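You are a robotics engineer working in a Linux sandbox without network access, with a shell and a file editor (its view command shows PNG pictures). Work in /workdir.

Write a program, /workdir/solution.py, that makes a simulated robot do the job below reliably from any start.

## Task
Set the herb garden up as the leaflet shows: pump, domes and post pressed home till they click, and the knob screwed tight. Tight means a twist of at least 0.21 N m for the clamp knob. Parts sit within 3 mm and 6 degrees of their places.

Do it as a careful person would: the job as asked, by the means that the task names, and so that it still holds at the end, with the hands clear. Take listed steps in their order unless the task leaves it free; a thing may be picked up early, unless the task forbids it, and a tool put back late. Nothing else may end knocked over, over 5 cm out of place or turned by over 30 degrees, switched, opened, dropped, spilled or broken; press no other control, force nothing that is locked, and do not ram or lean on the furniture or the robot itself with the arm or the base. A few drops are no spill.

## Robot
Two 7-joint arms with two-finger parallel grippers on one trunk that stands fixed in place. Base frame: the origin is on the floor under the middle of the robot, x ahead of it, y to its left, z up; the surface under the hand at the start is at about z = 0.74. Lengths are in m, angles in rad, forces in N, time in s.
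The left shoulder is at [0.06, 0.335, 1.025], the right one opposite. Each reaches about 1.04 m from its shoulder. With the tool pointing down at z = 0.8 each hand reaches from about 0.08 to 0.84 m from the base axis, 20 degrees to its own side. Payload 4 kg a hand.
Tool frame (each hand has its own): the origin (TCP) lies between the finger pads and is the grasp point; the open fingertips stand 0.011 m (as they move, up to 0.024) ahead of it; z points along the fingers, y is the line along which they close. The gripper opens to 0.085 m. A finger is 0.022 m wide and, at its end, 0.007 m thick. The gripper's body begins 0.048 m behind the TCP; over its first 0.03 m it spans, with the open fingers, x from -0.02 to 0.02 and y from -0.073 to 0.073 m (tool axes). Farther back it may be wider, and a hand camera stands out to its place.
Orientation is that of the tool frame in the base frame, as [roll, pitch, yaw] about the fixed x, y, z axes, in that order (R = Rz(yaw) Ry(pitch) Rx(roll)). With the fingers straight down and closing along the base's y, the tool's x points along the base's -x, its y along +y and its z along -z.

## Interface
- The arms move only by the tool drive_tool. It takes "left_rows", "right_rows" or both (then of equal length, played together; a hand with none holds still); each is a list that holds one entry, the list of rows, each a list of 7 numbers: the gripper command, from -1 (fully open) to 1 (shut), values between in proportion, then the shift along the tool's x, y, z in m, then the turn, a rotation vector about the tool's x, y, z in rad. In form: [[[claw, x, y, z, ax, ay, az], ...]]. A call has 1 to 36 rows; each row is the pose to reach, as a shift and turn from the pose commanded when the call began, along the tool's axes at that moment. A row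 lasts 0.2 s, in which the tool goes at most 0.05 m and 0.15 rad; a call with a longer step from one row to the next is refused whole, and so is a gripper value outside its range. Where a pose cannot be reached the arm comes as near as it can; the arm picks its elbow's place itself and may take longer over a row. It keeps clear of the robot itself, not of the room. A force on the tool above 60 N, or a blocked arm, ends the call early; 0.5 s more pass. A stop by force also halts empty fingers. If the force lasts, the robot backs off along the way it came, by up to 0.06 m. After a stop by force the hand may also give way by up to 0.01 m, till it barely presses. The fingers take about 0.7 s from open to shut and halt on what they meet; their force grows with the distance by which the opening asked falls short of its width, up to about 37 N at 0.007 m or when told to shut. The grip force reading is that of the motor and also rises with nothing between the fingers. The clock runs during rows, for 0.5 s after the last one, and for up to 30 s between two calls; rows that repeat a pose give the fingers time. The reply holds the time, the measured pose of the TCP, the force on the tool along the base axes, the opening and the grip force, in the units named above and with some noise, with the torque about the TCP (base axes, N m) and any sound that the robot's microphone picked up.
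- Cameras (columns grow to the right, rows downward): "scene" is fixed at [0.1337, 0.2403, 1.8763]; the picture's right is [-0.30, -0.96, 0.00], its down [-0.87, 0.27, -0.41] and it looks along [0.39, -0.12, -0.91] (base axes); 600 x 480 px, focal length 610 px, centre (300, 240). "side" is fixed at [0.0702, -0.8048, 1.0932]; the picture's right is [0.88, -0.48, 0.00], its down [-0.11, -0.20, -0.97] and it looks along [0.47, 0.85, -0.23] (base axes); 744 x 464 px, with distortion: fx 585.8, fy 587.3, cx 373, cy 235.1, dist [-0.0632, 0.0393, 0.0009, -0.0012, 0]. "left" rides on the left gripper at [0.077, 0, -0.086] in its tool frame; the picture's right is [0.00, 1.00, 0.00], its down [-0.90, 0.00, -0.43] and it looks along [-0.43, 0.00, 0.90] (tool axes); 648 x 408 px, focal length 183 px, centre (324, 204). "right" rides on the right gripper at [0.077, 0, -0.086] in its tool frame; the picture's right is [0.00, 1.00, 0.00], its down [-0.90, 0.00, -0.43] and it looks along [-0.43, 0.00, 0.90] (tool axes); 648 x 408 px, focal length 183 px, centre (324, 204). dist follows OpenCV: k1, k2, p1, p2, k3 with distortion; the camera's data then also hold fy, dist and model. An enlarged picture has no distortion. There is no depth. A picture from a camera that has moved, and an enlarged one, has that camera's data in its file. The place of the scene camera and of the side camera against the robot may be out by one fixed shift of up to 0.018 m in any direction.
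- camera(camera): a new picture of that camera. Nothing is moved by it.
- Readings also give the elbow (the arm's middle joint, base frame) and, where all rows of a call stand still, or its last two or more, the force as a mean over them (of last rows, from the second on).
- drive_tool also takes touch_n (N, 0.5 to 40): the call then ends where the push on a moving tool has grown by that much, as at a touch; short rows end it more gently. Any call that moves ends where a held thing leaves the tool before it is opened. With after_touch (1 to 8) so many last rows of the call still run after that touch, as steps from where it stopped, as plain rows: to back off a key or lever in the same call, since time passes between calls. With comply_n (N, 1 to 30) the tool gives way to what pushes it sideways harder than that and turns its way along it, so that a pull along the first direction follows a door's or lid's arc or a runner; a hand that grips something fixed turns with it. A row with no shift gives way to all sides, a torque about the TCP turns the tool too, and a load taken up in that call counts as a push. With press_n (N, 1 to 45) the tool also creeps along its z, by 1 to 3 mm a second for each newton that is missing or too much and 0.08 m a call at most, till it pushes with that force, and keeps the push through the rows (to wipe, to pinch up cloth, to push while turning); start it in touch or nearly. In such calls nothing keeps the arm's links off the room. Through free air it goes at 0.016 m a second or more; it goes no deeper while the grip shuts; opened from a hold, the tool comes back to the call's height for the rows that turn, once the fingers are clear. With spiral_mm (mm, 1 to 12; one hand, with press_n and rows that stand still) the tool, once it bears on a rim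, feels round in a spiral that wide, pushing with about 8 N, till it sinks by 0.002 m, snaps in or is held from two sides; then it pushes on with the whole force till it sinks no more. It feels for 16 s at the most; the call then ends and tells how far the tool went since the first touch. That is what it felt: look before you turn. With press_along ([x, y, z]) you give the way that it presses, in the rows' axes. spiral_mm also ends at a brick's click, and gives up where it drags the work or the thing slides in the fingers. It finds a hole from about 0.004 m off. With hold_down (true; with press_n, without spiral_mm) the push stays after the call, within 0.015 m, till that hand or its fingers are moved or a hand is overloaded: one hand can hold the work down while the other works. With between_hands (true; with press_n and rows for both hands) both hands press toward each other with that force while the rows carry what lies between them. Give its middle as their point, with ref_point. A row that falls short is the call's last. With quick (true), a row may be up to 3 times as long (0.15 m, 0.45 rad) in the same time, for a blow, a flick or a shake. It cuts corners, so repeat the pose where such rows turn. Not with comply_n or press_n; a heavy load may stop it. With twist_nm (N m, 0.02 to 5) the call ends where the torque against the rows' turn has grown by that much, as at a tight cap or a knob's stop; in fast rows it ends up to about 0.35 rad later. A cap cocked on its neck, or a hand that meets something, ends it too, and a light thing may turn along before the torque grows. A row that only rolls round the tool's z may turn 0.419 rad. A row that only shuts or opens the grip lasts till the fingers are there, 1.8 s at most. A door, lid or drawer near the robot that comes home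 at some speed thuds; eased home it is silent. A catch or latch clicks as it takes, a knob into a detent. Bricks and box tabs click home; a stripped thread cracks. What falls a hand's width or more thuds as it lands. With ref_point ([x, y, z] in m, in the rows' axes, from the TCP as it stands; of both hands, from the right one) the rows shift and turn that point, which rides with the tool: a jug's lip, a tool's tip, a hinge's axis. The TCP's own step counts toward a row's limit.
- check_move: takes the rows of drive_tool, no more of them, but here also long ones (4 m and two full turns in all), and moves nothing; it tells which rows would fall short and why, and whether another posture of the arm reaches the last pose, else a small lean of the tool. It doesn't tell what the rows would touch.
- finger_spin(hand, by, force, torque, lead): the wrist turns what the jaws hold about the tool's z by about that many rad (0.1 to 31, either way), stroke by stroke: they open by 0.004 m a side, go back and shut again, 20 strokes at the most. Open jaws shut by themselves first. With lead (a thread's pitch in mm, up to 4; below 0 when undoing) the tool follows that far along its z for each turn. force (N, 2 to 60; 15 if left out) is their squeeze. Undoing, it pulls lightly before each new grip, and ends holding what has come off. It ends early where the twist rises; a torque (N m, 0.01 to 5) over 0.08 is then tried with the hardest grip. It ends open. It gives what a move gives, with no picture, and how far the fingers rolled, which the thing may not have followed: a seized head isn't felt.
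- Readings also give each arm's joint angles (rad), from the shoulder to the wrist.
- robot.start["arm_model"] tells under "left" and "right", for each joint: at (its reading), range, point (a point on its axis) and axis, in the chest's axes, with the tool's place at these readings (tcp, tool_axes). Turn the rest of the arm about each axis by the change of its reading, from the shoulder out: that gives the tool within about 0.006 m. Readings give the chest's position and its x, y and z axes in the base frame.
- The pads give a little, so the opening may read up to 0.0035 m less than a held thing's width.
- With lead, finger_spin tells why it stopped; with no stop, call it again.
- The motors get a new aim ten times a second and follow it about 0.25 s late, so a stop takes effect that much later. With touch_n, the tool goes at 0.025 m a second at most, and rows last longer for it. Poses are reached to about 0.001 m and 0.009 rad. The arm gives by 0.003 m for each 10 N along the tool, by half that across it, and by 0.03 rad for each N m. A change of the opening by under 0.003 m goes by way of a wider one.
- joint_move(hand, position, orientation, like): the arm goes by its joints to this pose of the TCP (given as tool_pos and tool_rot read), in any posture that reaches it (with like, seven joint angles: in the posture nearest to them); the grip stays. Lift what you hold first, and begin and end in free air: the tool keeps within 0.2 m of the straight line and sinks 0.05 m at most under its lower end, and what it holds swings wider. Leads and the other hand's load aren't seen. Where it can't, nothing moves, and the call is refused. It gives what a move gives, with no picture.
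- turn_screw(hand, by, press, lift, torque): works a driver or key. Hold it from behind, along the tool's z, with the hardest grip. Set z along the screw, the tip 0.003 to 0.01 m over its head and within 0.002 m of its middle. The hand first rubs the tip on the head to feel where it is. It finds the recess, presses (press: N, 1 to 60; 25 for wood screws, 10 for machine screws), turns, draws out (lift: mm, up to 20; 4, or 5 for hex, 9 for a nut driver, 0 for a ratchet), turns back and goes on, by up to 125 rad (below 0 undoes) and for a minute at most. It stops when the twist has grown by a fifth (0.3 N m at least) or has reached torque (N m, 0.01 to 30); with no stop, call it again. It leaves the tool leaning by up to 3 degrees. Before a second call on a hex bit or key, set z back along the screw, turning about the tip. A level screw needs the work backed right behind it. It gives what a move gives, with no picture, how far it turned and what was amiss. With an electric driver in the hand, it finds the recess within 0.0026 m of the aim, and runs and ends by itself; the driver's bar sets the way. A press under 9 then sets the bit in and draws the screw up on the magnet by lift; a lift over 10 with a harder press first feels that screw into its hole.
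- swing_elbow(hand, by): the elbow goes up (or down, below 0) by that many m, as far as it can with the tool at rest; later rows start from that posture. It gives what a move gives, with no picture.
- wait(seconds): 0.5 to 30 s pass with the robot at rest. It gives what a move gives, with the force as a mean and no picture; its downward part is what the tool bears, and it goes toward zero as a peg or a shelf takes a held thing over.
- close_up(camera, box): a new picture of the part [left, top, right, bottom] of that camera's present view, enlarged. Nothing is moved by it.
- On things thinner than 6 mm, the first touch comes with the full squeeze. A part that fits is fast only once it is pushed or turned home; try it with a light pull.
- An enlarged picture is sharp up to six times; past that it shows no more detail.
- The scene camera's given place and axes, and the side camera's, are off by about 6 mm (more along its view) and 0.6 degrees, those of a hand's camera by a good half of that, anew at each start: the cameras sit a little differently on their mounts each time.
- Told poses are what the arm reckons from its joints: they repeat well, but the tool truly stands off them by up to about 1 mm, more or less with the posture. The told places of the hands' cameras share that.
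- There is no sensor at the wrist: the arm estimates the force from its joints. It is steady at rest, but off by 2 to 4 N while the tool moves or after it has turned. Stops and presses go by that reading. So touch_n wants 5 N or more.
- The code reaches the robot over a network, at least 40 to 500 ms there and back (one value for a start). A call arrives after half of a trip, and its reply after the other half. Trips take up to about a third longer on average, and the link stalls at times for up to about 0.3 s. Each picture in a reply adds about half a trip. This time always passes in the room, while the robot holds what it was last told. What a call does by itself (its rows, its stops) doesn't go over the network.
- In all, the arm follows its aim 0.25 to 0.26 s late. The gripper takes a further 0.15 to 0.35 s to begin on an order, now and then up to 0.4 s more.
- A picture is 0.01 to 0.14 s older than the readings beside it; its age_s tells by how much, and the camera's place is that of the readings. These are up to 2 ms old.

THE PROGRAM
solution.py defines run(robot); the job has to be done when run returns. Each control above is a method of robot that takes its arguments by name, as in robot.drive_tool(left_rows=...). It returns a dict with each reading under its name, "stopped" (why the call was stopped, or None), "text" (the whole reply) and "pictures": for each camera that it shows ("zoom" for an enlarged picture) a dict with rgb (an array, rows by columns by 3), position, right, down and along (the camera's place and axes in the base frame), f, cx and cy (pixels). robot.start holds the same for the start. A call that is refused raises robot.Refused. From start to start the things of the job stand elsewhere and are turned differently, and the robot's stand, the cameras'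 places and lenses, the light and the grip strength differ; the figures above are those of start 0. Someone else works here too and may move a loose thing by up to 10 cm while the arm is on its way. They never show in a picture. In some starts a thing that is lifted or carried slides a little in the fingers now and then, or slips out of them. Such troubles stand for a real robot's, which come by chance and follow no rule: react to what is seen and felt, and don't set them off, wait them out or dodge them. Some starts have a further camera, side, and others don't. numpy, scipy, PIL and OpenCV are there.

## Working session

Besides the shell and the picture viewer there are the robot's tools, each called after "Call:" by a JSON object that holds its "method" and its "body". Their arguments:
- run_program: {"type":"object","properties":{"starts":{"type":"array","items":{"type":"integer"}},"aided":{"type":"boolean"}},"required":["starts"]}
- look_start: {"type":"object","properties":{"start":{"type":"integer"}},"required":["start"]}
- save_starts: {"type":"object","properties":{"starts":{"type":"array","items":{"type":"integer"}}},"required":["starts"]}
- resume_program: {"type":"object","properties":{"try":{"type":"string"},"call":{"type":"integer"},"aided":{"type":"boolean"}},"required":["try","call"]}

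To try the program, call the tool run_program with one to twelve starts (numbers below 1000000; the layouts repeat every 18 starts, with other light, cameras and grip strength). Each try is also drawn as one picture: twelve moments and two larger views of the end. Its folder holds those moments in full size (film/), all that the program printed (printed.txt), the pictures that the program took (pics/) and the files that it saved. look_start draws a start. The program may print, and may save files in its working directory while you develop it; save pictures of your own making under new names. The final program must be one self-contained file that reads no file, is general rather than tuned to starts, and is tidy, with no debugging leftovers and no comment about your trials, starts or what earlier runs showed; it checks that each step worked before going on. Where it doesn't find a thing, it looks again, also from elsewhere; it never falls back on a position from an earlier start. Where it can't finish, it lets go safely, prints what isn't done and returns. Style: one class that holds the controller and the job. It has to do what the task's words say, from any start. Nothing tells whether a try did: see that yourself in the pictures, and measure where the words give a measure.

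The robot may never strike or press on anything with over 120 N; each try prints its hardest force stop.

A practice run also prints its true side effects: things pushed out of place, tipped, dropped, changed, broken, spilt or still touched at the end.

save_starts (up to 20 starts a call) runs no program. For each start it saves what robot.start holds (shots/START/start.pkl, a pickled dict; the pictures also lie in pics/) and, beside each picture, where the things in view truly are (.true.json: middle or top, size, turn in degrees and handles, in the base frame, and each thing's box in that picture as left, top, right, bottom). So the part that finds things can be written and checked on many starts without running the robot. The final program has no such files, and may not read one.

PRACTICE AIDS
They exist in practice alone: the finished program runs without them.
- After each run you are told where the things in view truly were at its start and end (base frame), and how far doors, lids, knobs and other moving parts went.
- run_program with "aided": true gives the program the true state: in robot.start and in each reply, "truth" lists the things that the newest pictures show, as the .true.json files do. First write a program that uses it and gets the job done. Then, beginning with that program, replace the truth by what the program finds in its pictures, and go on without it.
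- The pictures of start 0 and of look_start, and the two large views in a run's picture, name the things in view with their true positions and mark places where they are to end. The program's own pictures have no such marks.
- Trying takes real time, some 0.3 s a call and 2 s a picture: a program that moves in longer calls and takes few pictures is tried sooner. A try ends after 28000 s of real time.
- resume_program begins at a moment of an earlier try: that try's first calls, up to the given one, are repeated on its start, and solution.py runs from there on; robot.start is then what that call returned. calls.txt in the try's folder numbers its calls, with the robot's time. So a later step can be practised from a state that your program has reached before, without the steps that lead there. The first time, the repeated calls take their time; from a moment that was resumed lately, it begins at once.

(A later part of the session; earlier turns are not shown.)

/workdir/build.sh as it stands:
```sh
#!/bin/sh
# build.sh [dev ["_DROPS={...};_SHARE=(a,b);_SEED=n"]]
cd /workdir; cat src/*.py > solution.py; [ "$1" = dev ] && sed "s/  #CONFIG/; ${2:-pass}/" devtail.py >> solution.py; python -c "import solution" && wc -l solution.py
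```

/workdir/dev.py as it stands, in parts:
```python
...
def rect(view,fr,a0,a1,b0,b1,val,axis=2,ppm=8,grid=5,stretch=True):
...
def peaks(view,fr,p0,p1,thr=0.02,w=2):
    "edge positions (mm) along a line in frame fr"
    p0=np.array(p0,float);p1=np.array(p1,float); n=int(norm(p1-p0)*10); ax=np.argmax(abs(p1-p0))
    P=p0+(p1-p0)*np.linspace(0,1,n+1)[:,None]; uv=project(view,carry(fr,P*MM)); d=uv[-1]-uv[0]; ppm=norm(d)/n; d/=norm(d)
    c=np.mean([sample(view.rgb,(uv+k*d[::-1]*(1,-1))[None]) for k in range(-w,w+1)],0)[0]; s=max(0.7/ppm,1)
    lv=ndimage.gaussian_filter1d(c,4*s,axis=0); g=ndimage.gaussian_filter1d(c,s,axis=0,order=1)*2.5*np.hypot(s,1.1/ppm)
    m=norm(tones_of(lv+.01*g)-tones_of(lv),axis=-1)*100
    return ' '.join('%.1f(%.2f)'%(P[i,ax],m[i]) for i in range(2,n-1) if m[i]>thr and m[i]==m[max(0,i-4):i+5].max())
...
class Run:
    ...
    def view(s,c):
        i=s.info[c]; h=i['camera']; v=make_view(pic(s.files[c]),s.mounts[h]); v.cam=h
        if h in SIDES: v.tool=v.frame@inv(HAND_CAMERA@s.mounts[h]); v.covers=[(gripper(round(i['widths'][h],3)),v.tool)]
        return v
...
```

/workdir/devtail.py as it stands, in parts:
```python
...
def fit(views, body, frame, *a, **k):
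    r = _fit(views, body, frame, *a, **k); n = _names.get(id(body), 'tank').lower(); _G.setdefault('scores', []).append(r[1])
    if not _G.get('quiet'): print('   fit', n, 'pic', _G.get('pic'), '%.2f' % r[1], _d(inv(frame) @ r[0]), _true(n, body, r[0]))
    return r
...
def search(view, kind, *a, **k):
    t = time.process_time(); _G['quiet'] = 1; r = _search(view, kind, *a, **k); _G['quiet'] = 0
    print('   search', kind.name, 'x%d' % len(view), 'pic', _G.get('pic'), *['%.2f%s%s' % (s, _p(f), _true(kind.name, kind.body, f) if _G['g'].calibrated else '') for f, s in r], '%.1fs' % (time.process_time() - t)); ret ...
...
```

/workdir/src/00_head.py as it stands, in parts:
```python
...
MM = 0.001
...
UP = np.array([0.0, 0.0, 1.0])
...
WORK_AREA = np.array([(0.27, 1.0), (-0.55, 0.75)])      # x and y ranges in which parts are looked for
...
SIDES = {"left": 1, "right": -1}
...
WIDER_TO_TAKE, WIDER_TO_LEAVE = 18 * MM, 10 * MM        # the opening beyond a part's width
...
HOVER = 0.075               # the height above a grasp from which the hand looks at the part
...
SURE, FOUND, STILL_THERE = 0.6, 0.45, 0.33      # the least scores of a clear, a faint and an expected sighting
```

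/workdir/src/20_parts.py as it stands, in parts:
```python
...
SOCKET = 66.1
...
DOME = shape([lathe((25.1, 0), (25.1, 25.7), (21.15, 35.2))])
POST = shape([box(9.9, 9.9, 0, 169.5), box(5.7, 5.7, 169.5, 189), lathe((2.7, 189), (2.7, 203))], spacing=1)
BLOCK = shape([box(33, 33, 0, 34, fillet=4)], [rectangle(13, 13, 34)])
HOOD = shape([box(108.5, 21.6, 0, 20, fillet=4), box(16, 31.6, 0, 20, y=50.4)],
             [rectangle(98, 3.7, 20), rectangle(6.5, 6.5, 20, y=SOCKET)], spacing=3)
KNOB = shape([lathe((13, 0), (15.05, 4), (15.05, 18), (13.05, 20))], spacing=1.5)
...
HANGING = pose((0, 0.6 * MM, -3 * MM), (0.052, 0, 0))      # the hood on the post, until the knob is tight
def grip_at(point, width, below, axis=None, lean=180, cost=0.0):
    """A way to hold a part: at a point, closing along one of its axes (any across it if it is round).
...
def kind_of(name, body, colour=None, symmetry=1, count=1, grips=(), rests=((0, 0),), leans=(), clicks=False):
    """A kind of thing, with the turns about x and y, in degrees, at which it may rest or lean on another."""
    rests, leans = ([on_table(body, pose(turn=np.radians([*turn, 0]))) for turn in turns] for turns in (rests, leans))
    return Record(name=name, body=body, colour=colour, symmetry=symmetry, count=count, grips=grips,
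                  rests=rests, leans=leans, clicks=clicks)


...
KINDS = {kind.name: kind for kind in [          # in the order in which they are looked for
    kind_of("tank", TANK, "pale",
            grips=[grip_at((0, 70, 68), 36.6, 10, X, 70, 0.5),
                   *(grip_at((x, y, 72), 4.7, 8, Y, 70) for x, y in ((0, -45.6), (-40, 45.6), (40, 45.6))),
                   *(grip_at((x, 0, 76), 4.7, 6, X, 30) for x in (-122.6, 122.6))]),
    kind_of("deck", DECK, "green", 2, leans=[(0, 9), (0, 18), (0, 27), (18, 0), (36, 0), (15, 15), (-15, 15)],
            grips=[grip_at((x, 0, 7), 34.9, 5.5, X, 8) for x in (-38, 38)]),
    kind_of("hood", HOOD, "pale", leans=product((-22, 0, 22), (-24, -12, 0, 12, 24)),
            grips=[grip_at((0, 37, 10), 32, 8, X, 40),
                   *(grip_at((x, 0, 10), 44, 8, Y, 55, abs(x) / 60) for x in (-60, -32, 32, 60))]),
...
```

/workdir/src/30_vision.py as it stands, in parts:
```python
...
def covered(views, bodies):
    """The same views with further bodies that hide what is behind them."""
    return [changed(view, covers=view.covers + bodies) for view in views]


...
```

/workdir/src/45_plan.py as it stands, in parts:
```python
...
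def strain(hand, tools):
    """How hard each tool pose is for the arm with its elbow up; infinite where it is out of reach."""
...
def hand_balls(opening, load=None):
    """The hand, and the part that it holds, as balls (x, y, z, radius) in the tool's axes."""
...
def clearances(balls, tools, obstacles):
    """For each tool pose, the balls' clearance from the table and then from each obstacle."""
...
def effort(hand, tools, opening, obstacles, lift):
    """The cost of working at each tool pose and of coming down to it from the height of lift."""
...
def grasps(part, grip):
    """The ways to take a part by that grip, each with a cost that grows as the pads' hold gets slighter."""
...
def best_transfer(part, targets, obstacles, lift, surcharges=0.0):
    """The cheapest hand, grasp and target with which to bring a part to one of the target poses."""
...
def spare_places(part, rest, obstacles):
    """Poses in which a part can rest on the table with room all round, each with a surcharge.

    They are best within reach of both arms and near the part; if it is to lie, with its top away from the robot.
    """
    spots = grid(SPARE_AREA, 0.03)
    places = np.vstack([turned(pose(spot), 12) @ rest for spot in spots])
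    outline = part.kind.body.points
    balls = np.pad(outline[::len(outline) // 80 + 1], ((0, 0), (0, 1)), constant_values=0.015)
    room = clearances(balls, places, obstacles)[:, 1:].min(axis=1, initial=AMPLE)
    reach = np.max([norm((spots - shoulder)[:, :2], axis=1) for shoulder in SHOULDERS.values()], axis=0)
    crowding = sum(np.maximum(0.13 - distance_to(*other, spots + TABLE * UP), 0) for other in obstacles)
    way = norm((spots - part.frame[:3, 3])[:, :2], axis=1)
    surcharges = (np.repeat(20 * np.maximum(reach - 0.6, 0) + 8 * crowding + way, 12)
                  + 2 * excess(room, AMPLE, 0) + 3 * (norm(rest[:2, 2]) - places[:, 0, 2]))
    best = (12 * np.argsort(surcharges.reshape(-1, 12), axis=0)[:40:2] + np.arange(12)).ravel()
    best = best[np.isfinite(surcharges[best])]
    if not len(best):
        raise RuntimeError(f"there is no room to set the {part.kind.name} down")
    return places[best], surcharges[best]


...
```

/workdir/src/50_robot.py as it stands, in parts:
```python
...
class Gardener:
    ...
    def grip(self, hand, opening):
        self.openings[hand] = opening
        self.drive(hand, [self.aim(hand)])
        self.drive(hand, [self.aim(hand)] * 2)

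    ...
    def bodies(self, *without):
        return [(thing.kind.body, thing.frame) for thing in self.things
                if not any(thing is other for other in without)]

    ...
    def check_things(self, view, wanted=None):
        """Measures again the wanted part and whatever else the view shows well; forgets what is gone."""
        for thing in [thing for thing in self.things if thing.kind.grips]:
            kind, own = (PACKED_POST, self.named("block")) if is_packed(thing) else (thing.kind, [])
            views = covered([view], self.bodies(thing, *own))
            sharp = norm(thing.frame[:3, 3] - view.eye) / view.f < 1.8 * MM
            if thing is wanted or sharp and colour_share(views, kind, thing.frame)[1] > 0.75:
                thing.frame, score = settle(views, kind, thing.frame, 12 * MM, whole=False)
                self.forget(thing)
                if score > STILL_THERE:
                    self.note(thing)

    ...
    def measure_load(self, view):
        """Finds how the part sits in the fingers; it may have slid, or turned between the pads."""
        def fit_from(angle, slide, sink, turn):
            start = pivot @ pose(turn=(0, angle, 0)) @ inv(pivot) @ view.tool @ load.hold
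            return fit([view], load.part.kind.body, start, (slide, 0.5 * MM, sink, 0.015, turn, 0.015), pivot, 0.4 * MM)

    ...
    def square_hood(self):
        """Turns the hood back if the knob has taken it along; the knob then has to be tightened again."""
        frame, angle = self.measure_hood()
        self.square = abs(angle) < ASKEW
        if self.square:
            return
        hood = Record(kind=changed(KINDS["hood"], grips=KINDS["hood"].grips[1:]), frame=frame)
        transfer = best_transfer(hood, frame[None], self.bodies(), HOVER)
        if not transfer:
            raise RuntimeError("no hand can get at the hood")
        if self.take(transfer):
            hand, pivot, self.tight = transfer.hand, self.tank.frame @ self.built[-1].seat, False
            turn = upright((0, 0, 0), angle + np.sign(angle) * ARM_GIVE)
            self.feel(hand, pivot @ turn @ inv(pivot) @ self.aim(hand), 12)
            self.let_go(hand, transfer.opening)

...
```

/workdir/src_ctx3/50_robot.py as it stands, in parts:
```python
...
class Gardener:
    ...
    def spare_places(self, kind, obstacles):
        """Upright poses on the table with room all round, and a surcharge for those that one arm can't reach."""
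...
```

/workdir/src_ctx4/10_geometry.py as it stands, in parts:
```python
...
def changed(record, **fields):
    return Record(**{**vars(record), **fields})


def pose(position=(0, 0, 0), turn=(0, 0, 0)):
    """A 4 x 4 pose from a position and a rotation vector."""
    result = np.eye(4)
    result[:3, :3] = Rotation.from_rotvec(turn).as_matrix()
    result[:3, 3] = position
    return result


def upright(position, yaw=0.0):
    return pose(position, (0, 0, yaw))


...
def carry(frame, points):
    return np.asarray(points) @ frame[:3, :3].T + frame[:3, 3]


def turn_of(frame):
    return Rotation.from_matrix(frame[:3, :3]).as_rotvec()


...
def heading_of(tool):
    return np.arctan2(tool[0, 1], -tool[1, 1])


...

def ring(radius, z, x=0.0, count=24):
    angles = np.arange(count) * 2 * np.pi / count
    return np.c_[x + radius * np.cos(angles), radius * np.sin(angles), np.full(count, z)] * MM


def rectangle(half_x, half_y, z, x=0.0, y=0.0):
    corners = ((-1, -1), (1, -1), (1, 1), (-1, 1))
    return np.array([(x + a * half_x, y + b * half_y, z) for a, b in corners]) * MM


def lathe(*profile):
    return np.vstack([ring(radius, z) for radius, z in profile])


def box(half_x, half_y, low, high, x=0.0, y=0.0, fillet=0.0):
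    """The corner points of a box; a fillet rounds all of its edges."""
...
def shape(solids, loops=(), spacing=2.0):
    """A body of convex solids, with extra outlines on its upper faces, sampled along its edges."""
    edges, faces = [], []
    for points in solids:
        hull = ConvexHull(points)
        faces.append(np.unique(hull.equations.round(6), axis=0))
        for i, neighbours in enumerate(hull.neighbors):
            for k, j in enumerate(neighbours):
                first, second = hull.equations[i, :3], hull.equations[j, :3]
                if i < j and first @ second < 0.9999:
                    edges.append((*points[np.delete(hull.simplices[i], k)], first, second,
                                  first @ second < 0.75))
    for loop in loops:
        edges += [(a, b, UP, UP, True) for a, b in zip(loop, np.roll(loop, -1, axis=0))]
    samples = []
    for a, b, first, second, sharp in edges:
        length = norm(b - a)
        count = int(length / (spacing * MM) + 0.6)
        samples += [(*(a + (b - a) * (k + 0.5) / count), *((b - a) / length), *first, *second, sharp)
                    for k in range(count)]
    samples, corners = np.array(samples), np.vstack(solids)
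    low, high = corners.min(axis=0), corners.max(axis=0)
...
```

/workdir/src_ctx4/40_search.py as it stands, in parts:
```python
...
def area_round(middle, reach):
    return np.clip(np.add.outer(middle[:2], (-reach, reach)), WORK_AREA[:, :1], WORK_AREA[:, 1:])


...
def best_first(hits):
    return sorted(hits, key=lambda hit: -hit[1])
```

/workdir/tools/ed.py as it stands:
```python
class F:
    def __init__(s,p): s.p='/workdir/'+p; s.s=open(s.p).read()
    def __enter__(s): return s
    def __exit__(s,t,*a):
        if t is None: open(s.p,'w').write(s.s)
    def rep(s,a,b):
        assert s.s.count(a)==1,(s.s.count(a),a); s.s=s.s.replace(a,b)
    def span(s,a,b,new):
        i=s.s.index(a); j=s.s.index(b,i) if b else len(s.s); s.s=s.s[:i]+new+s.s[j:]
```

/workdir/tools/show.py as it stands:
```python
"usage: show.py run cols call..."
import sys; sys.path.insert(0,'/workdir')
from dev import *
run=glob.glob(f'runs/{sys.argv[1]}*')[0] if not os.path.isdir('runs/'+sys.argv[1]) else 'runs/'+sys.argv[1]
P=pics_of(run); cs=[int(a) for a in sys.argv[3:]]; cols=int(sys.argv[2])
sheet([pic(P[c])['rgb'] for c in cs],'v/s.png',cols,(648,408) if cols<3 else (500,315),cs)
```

```bash
cd /workdir && grep -n -i "hood" runs/024_start14/log.txt | cut -c1-230 | tail -30
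```

```text
329:   settle hood pic 251 0.87 col 0.90 1.00 (-0.0 -0.0 0.0|0.0 0.0 -0.0)  ERR(-0.5 1.3 0.0 y0.6 tilt0)
401:   settle hood pic 303 0.87 col 0.90 1.00 (0.0 0.0 0.0|0.0 0.0 0.0)  ERR(-0.5 1.3 0.0 y0.6 tilt0)
473:   settle hood pic 355 0.87 col 0.90 1.00 (-0.0 -0.0 0.0|0.0 0.0 -0.0)  ERR(-0.5 1.3 0.0 y0.6 tilt0)
614:   settle hood pic 463 0.87 col 0.90 1.00 (-0.0 0.0 0.0|0.0 0.0 -0.0)  ERR(-0.5 1.3 0.0 y0.6 tilt0)
650:  PLAN hood [721.8 417.2 740.0|y-72.4 l0.0] left grip [-32.   0.  10.] head -72>-1 tilt 12>12 to [604.1 -28.8 955.0|y-0.7 l0.0] cost 0.9 0.1s #488
653:   settle hood pic 491 0.78 col 0.79 1.00 (5.9 -0.3 0.0|0.0 0.0 -0.1)  ERR(1.0 -4.4 0.0 y0.4 tilt0)
662:   load hood pic 499 0.50/0.78 (1.1 -0.3 -6.3|1.0 0.8 0.0)  ERR(4.9 -0.0 -6.3 y0.4 tilt0)
690:  PUSH hood False click False off (0.7 2.1 -6.7|-0.1 0.2 -0.0) #524 t1292
693:   load hood pic 527 0.80/0.80 (-0.2 0.4 0.2|1.3 -0.3 0.1)  ERR(4.7 -0.3 -5.8 y-0.2 tilt2)
727:  PUSH hood False click False off (-1.2 1.9 11.2|0.0 0.2 -0.3) #558 t1350
730:   load hood pic 561 0.82/0.82 (0.4 0.3 0.8|1.1 -1.9 0.2)  ERR(5.5 -0.3 -6.2 y0.1 tilt3)
758:  PUSH hood False click False off (0.4 2.2 -5.5|-0.2 0.4 -0.1) #586 t1400
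761:   load hood pic 589 0.77/0.77 (0.0 0.1 0.3|0.3 -0.5 0.0)  ERR(5.3 -0.5 -6.5 y-0.0 tilt2)
769:  PUSH hood False click False off (0.5 1.3 -5.1|-0.2 0.1 -0.2) #594 t1416
771:Setback: the hood does not go onto its seat
772:  INJECT hood 6 22
774:Setback: the hood slipped out of the fingers
776:  TRUTH {'hood': 1} ('hood', [0.277, -0.249, 0.751], 174, 0.736)
779:   search hood x1 pic 605 0.56[278.2 -220.9 740.0|y178.5 l0.0] ERR(0.4 -2.1 -1.0 y-179.5 tilt174) 0.47[844.3 -149.9 740.0|y-92.2 l0.0] ERR(597.5 98.0 -1.0 y-90.2 tilt174) 0.45[826.9 -107.9 839.2|y-92.4 l0.0] ERR(580.0 139.9 98
783:   search hood x3 pic 611 0.53[278.2 -219.3 740.0|y178.5 l0.0] ERR(0.4 -0.5 -1.0 y-179.5 tilt174) 11.4s
787:   search hood x3 pic 617 0.49[848.4 -40.8 740.0|y-92.4 l0.0] ERR(601.6 207.0 -1.0 y-90.4 tilt174) 47.4s
793:   search hood x3 pic 623 0.28[601.3 -32.7 948.8|y-1.5 l5.6] ERR(324.7 245.5 210.6 y0.5 tilt174) 21.8s
797:   search hood x3 pic 629 0.52[278.1 -219.4 740.0|y178.4 l0.0] ERR(0.3 -0.6 -1.0 y-179.6 tilt174) 15.5s
798:  PLAN hood [278.1 -219.4 740.0|y178.4 l0.0] right grip [ 0. 37. 10.] head 88>-90 tilt -25>-25 to [604.9 -27.5 955.0|y-0.4 l0.0] cost 1.1 0.1s #629
800:   settle hood pic 631 0.59 col 0.94 1.00 (-0.0 0.3 0.0|0.0 0.0 0.0)  ERR(0.3 -0.9 -1.0 y-179.5 tilt174)
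810:   load hood pic 640 0.40/0.45 (0.3 1.0 -0.9|0.9 0.2 0.3)  ERR(0.9 1.2 -1.0 y-180.0 tilt174)
820:  PUSH hood True click False off (-0.9 -0.9 0.9|-0.2 -0.2 0.1) #647 t1606
824:   fit hood pic 651 0.47 (0.1 -0.4 2.1|0.8 -1.4 -0.5)  ERR(0.6 0.9 -1.0 y179.8 tilt176)
861:   fit hood pic 683 0.33 (-1.1 1.2 -0.0|0.0 0.0 -0.7)  ERR(1.2 0.9 -0.0 y179.7 tilt180)
863:  HOOD -0.5
```

```bash
cd /workdir && python tools/show.py 024_start14 2 499 640 609 651
```

```text
(no output)
```

View /workdir/v/s.png

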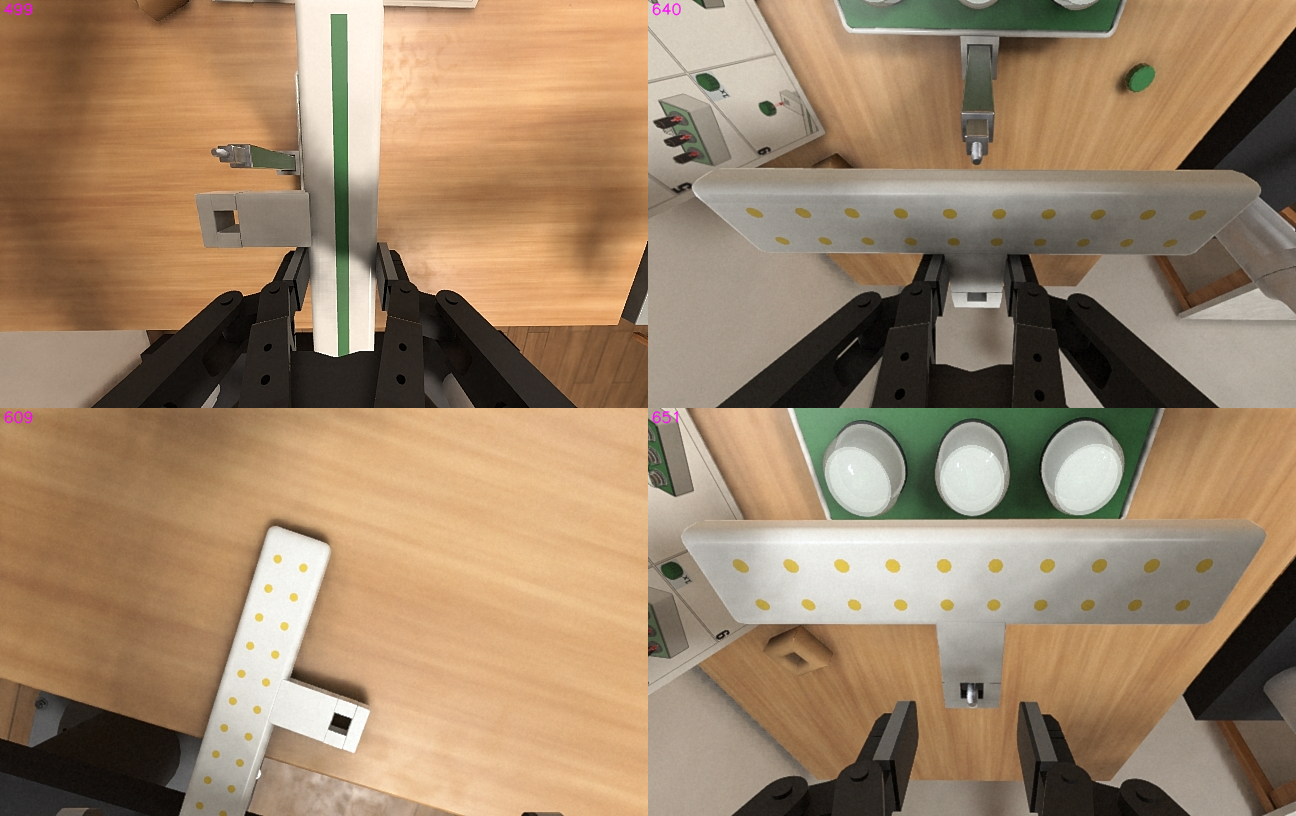

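```bash
cd /workdir && cat > /tmp/t1.py <<'E'
import sys; sys.path.insert(0,'/workdir')
from dev import *
R=Run('024_start14'); v=R.view(631)
f=upright((0.2781,-0.2194,0.74),np.radians(178.4))
B=shape(HOOD.solids,spacing=3)
f,s=fit([v],B,f,(.003,.003,0,.05,.1,.02)); print(s,f)
ims=[rect(v,f,-115,115,-30,90,20,ppm=5,grid=10)]
v=R.view(651); f=upright((0.6049,-0.0275,0.955),np.radians(-0.4))@HANGING
f,s=fit([v],B,f,(.003,.003,0.003,.05,.05,.02)); print(s,f)
ims+=[rect(v,f,-115,115,-30,30,20,ppm=5,grid=10)]
Image.fromarray(np.vstack(ims)).save('v/s.png')
for y in (-9,9): print(peaks(v,f,(-100,y,20),(100,y,20),0.2))
print(peaks(v,f,(9.5,-20,20),(9.5,20,20),0.2))
E
python /tmp/t1.py
```

```text
0.7185157003847613 [[-0.9996 -0.0271  0.0031  0.2782]
 [ 0.0273 -0.9968  0.0746 -0.2202]
 [ 0.001   0.0746  0.9972  0.74  ]
 [ 0.      0.      0.      1.    ]]
0.7161412732174949 [[ 0.9999  0.0122 -0.0052  0.6043]
 [-0.0126  0.9964 -0.0842 -0.0257]
 [ 0.0042  0.0842  0.9964  0.9525]
 [ 0.      0.      0.      1.    ]]
-95.4(0.64) -90.0(0.81) -74.7(0.70) -69.4(0.88) -54.1(0.83) -48.8(0.97) -33.5(0.96) -28.3(1.05) -12.8(1.05) -7.7(1.02) 7.7(1.08) 12.9(1.02) 28.3(1.10) 33.5(0.95) 48.8(1.03) 54.0(0.88) 69.3(0.96) 74.6(0.76) 89.8(0.78) 95.1(0.60)
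-95.2(0.65) -89.9(0.68) -74.6(0.76) -69.3(0.79) -54.0(0.83) -48.7(0.86) -33.4(0.91) -28.3(0.95) -12.8(1.00) -7.7(1.00) 7.7(1.02) 12.8(1.02) 28.2(1.02) 33.4(0.99) 48.7(0.95) 53.9(0.93) 69.2(0.92) 74.4(0.84) 89.6(0.81) 94.9(0.72)
-12.0(1.08) -6.9(1.11) 6.5(0.91) 11.4(0.90)
```

View /workdir/v/s.png

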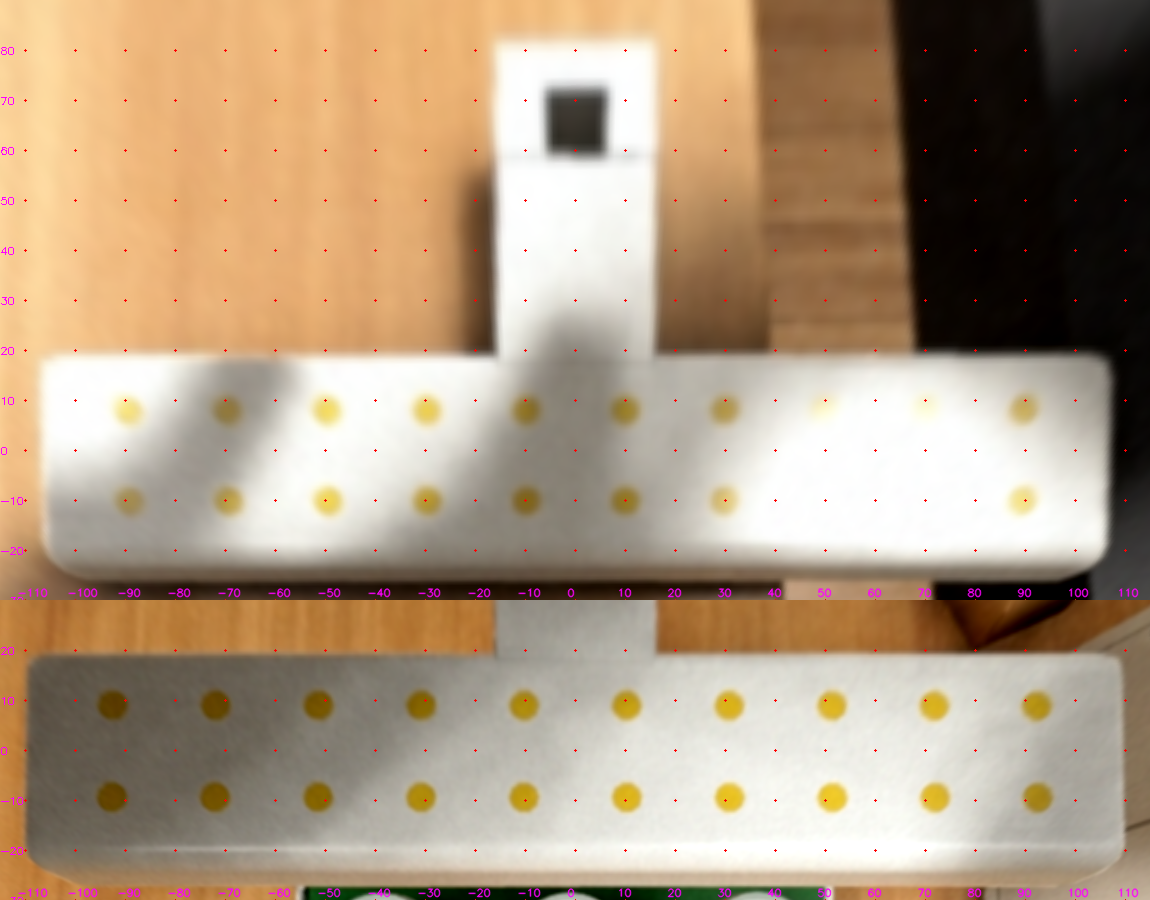

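```bash
cd /workdir && rm -rf src_ctx5 && cp -r src src_ctx5 && cat > /tmp/e.py <<'E'
import sys; sys.path.insert(0,'/workdir/tools')
from ed import F
with F('src/10_geometry.py') as f:
    f.rep('''    """A body of convex solids, with extra outlines on its upper faces, sampled along its edges."""''',
          '''    """A body of convex solids, sampled along its edges; loops are drawn on it, anticlockwise as they are seen."""''')
    f.rep('''        edges += [(a, b, UP, UP, True) for a, b in zip(loop, np.roll(loop, -1, axis=0))]''',
          '''        outward = np.cross(loop[1] - loop[0], loop[2] - loop[1])
        edges += [(a, b, outward, outward, True) for a, b in zip(loop, np.roll(loop, -1, axis=0))]''')
    f.rep('''def ring(radius, z, x=0.0, count=24):''','''def ring(radius, z, x=0.0, y=0.0, count=24):''')
    f.rep('''radius * np.sin(angles), np.full''','''y + radius * np.sin(angles), np.full''')
with F('src/20_parts.py') as f:
    f.rep('''POST = shape([box(9.9, 9.9, 0, 169.5), box(5.7, 5.7, 169.5, 189), lathe((2.7, 189), (2.7, 203))], spacing=1)''',
          '''POST = shape([box(9.7, 9.7, 0, 169.5), box(5.9, 5.9, 169.5, 189), lathe((2.9, 189), (2.9, 202.2))], spacing=1)''')
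    f.rep('''             [rectangle(98, 3.7, 20), rectangle(6.5, 6.5, 20, y=SOCKET)], spacing=3)''',
          '''             [rectangle(98, 3.7, 20), rectangle(6.5, 6.5, 20, y=SOCKET), rectangle(6.5, 6.5, 0, y=SOCKET)[::-1]]
             + [ring(3.1, 0, x, y, count=6)[::-1] for x, y in product(range(-90, 91, 20), (-9, 9))], spacing=3)''')
    f.rep('''    kind_of("hood", HOOD, "pale", leans=product((-22, 0, 22), (-24, -12, 0, 12, 24)),
            grips=[grip_at((0, 37, 10), 32, 8, X, 40),''','''    kind_of("hood", HOOD, "pale", rests=[(0, 0), (90, 0), (180, 0)],
            leans=product((-22, 0, 22), (-24, -12, 0, 12, 24)),
            grips=[grip_at((0, 37, 10), 32, 8, X, 40), grip_at((0, 58, 10), 32, 8, X, cost=8),''')
with F('src/50_robot.py') as f:
    f.span('''        def fit_from(angle, slide, sink, turn):''','''        if score > STILL_THERE:
            load.hold''','''        def fit_from(angle, slide, turn, handicap):
            start = pivot @ pose(turn=(0, angle, 0)) @ inv(pivot) @ expected
            spread = (slide, 0.5 * MM, slide, 0.015, turn, 0.015)
            frame, score = fit([view], load.part.kind.body, start, spread, pivot, 0.4 * MM)
            return frame, score - handicap - 0.3 * norm(turn_of(inv(expected) @ frame))

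        load, expected = self.load, view.tool @ self.load.hold
        pivot = pose(carry(expected, load.grip.point), turn_of(view.tool))
        fits = [fit_from(0, 2 * MM, min(0.03, 1.5 * MM / load.grip.point[2]), 0)]
        fits += [fit_from(angle, 8 * MM, 0.1, 0.05) for angle in np.linspace(-0.3, 0.3, 5)]
        frame, score = best_first(fits)[0]
''')
E
python /tmp/e.py && cat > /tmp/t2.py <<'E'
import sys,time; sys.path.insert(0,'/workdir')
from dev import *
R=Run('024_start14')
print([c for c in sorted(R.info) if 600<c<632])
K=KINDS['hood']
for cs in ([607,609,611],[625,627,629]):
    V=covered([R.view(c) for c in cs],R.bodies(cs[-1]))
    t=time.time(); r=search(V,K,area_round(np.array([.278,-.22]),.13),1,True); print(r,time.time()-t)
v=R.scene(R.scenes()[-1]); t=time.time()
for f,s in search(covered([v],R.bodies(611)),K,WORK_AREA,3,True): print(s,f[:3,3],f[2,2],time.time()-t)
for fr in (r[0][0], upright((0.55,0.2,0),1.0)@K.rests[2], upright((0.55,0.2,0),1.0)@K.rests[1], upright((0.5,0.2,0),-1.57)@K.rests[1], upright((0.5,0.2,0),1.57)@K.rests[1]):
    part=Record(kind=K,frame=fr); obs=R.bodies(611); print('--',fr[2,2])
    for rest in K.rests:
        places,sur=spare_places(part,rest,obs); tr=best_transfer(part,places,obs,HOVER,sur)
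        if tr:
            g=part.frame@tr.grasp; e=tr.target@inv(tr.hold)
            print(rest[2,2].round(),tr.hand,tr.grip.point,tr.cost,np.degrees([heading_of(g), heading_of(e), np.arcsin(g[2, 0]), np.arcsin(e[2, 0])]),tr.target[:3,3],tr.target[:3,2]); break
E
python /tmp/t2.py
```

```text
[601, 602, 603, 604, 605, 607, 609, 611, 613, 615, 617, 619, 621, 623, 625, 627, 629, 631]
[(array([[ 0.9997, -0.0259, -0.0031,  0.2786],
       [-0.0261, -0.9961, -0.0847, -0.2185],
       [-0.0009,  0.0848, -0.9964,  0.7588],
       [ 0.    ,  0.    ,  0.    ,  1.    ]]), 0.7596923208379673)] 15.793160200119019
[(array([[ 0.9997, -0.0262, -0.0037,  0.2786],
       [-0.0264, -0.9958, -0.0872, -0.2185],
       [-0.0014,  0.0873, -0.9962,  0.7591],
       [ 0.    ,  0.    ,  0.    ,  1.    ]]), 0.7549120438621213)] 16.48509955406189
0.7474025616139168 [ 0.2783 -0.2204  0.76  ] -0.9999999999999999 6.207019805908203
0.5093814484481234 [ 0.8397 -0.1124  0.816 ] 2.220446049250313e-16 6.207191705703735
0.4698232555474672 [ 0.8434 -0.123   0.7616] 2.2204460492503128e-16 6.207250118255615
-- -0.9961804096315925
-- -1.0
0.0 left [0.    0.058 0.01 ] 44.5211347836213 [ -32.7042 -150.      -25.       65.    ] [ 0.4187 -0.195   0.7616] [-0.866 -0.5    0.   ]
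-- 2.220446049250313e-16
0.0 left [0.    0.058 0.01 ] 16.951432341643013 [-32.7042  -0.     -25.     -25.    ] [ 0.37   -0.11    0.7616] [ 1. -0.  0.]
-- 2.220446049250313e-16
1.0 left [0.    0.037 0.01 ] 12.137593841768197 [-179.9544 -120.      -44.4123   40.    ] [ 0.3649 -0.1662  0.74  ] [0. 0. 1.]
-- 2.220446049250313e-16
0.0 left [0.    0.058 0.01 ] 16.43615972859404 [ -0.0456 -30.     -37.     -37.    ] [0.3713 0.195  0.7616] [ 0.866 -0.5    0.   ]
```

```bash
cd /workdir && cat > /tmp/t3.py <<'E'
import sys,time; sys.path.insert(0,'/workdir')
from dev import *
R=Run('024_start14')
K=KINDS['hood']
fr=upright((0.5,0.2,0),1.57)@K.rests[1]
part=Record(kind=K,frame=fr); obs=R.bodies(611)
places,sur=spare_places(part,K.rests[0],obs)
print(np.unique(places[:,:2,3].round(1),axis=0))
g=K.grips[1]
for w in grasps(part,g):
    t=fr@w.grasp
    if abs(t[2,1])>0.01: continue
    for h in SIDES:
        e=effort(h,t[None],g.width+WIDER_TO_TAKE,obs,HOVER)
        if np.isfinite(e):
            T=places@inv(w.hold)
            print(h,np.degrees([heading_of(t),np.arcsin(t[2,0])]),w.cost,e,strain(h,T).min(),clearances(hand_balls(g.width+WIDER_TO_LEAVE),T,obs)[:,0].max(),effort(h,T,g.width+WIDER_TO_LEAVE,obs,HOVER).min())
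E
python /tmp/t3.py
```

```text
[[ 0.3 -0.3]
 [ 0.3 -0.1]
 [ 0.3  0.2]
 [ 0.3  0.3]
 [ 0.4 -0.3]
 [ 0.4 -0.2]
 [ 0.4 -0.1]
 [ 0.4 -0. ]
 [ 0.4  0.1]
 [ 0.4  0.2]
 [ 0.4  0.3]
 [ 0.5 -0.3]
 [ 0.5 -0.2]
 [ 0.5 -0.1]
 [ 0.5  0.1]
 [ 0.5  0.2]
 [ 0.5  0.3]
 [ 0.6 -0.2]
 [ 0.6  0.1]
 [ 0.6  0.2]]
right [179.9544 -37.    ] 27.239523091219468 [1.1846] inf -0.2585706485617177 inf
right [179.9544 -25.    ] 24.58569613003766 [0.7467] 0.1550660964350813 -0.19348893598382766 inf
right [179.9544 -12.    ] 22.007718906382745 [0.6987] 0.0 -0.1193686281057047 inf
right [179.9544   0.    ] 19.902203300817014 [1.8924] 0.0 -0.09799999999999998 inf
left [ -0.0456 -37.    ] 15.06701099654259 [0.3224] 0.8234866276399356 0.002654357081139147 inf
left [ -0.0456 -25.    ] 16.36102579579653 [0.] 0.9890358026373051 0.0024595153685934568 inf
left [ -0.0456 -12.    ] 18.059877145947002 [0.] 3.220590265423532 -0.0060717720304765965 inf
left [-0.0456  0.    ] 19.902203300817014 [0.] inf -0.040000000000000036 inf
right [-0.0456  0.    ] 19.902203300817014 [1.0645] 0.9182090843928715 -0.040000000000000036 inf
left [-0.0456 12.    ] 22.007718906382745 [0.0206] inf -0.11551056613307531 inf
right [-0.0456 12.    ] 22.007718906382745 [0.0401] 0.923067628768905 -0.11551056613307531 inf
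right [-0.0456 25.    ] 24.58569613003766 [0.4157] 1.803175794614464 -0.19348893598382755 inf
right [-0.0456 37.    ] 27.239523091219468 [1.2765] inf -0.2585706485617176 inf
```

```bash
cd /workdir && cat > /tmp/e.py <<'E'
import sys; sys.path.insert(0,'/workdir/tools')
from ed import F
with F('src/45_plan.py') as f:
    f.rep('''    best = (12 * np.argsort(surcharges.reshape(-1, 12), axis=0)[:40:2] + np.arange(12)).ravel()
''','''    ranks = np.arange(1, 30) ** 2 // 4      # for each heading, many of the best spots and a few of the others
    best = (12 * np.argsort(surcharges.reshape(-1, 12), axis=0)[ranks] + np.arange(12)).ravel()
''')
E
python /tmp/e.py; sed -i 's/^for cs in (\[607,609,611\],\[625,627,629\])/for cs in ([607,609,611],)/' /tmp/t2.py; python /tmp/t2.py | tail -11
```

```text
0.5093814484481234 [ 0.8397 -0.1124  0.816 ] 2.220446049250313e-16 9.19283151626587
0.4698232555474672 [ 0.8434 -0.123   0.7616] 2.2204460492503128e-16 9.192903757095337
-- -0.9964016305579407
-- -1.0
0.0 left [0.    0.058 0.01 ] 42.76099814523131 [ -32.7042 -150.      -25.       65.    ] [ 0.3887 -0.195   0.7616] [-0.866 -0.5    0.   ]
-- 2.220446049250313e-16
1.0 left [0.    0.058 0.01 ] 21.65791834799257 [-32.7042 -90.     -25.      65.    ] [0.68   0.1598 0.74  ] [0. 0. 1.]
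-- 2.220446049250313e-16
1.0 left [0.    0.037 0.01 ] 12.137593841768197 [-179.9544 -120.      -44.4123   40.    ] [ 0.3649 -0.1662  0.74  ] [0. 0. 1.]
-- 2.220446049250313e-16
1.0 left [0.    0.058 0.01 ] 21.955697972557463 [ -0.0456 -90.     -37.      53.    ] [0.65   0.2798 0.74  ] [0. 0. 1.]
```

```bash
cd /workdir && cat > /tmp/e.py <<'E'
import sys; sys.path.insert(0,'/workdir/tools')
from ed import F
with F('src/50_robot.py') as f:
    f.rep('''        hood = Record(kind=changed(KINDS["hood"], grips=KINDS["hood"].grips[1:]), frame=frame)
''','''        across_bar = [grip for grip in KINDS["hood"].grips if grip.axis == Y]
        hood = Record(kind=changed(KINDS["hood"], grips=across_bar), frame=frame)
''')
E
python /tmp/e.py; ./build.sh dev
```

```text
1719 solution.py
```

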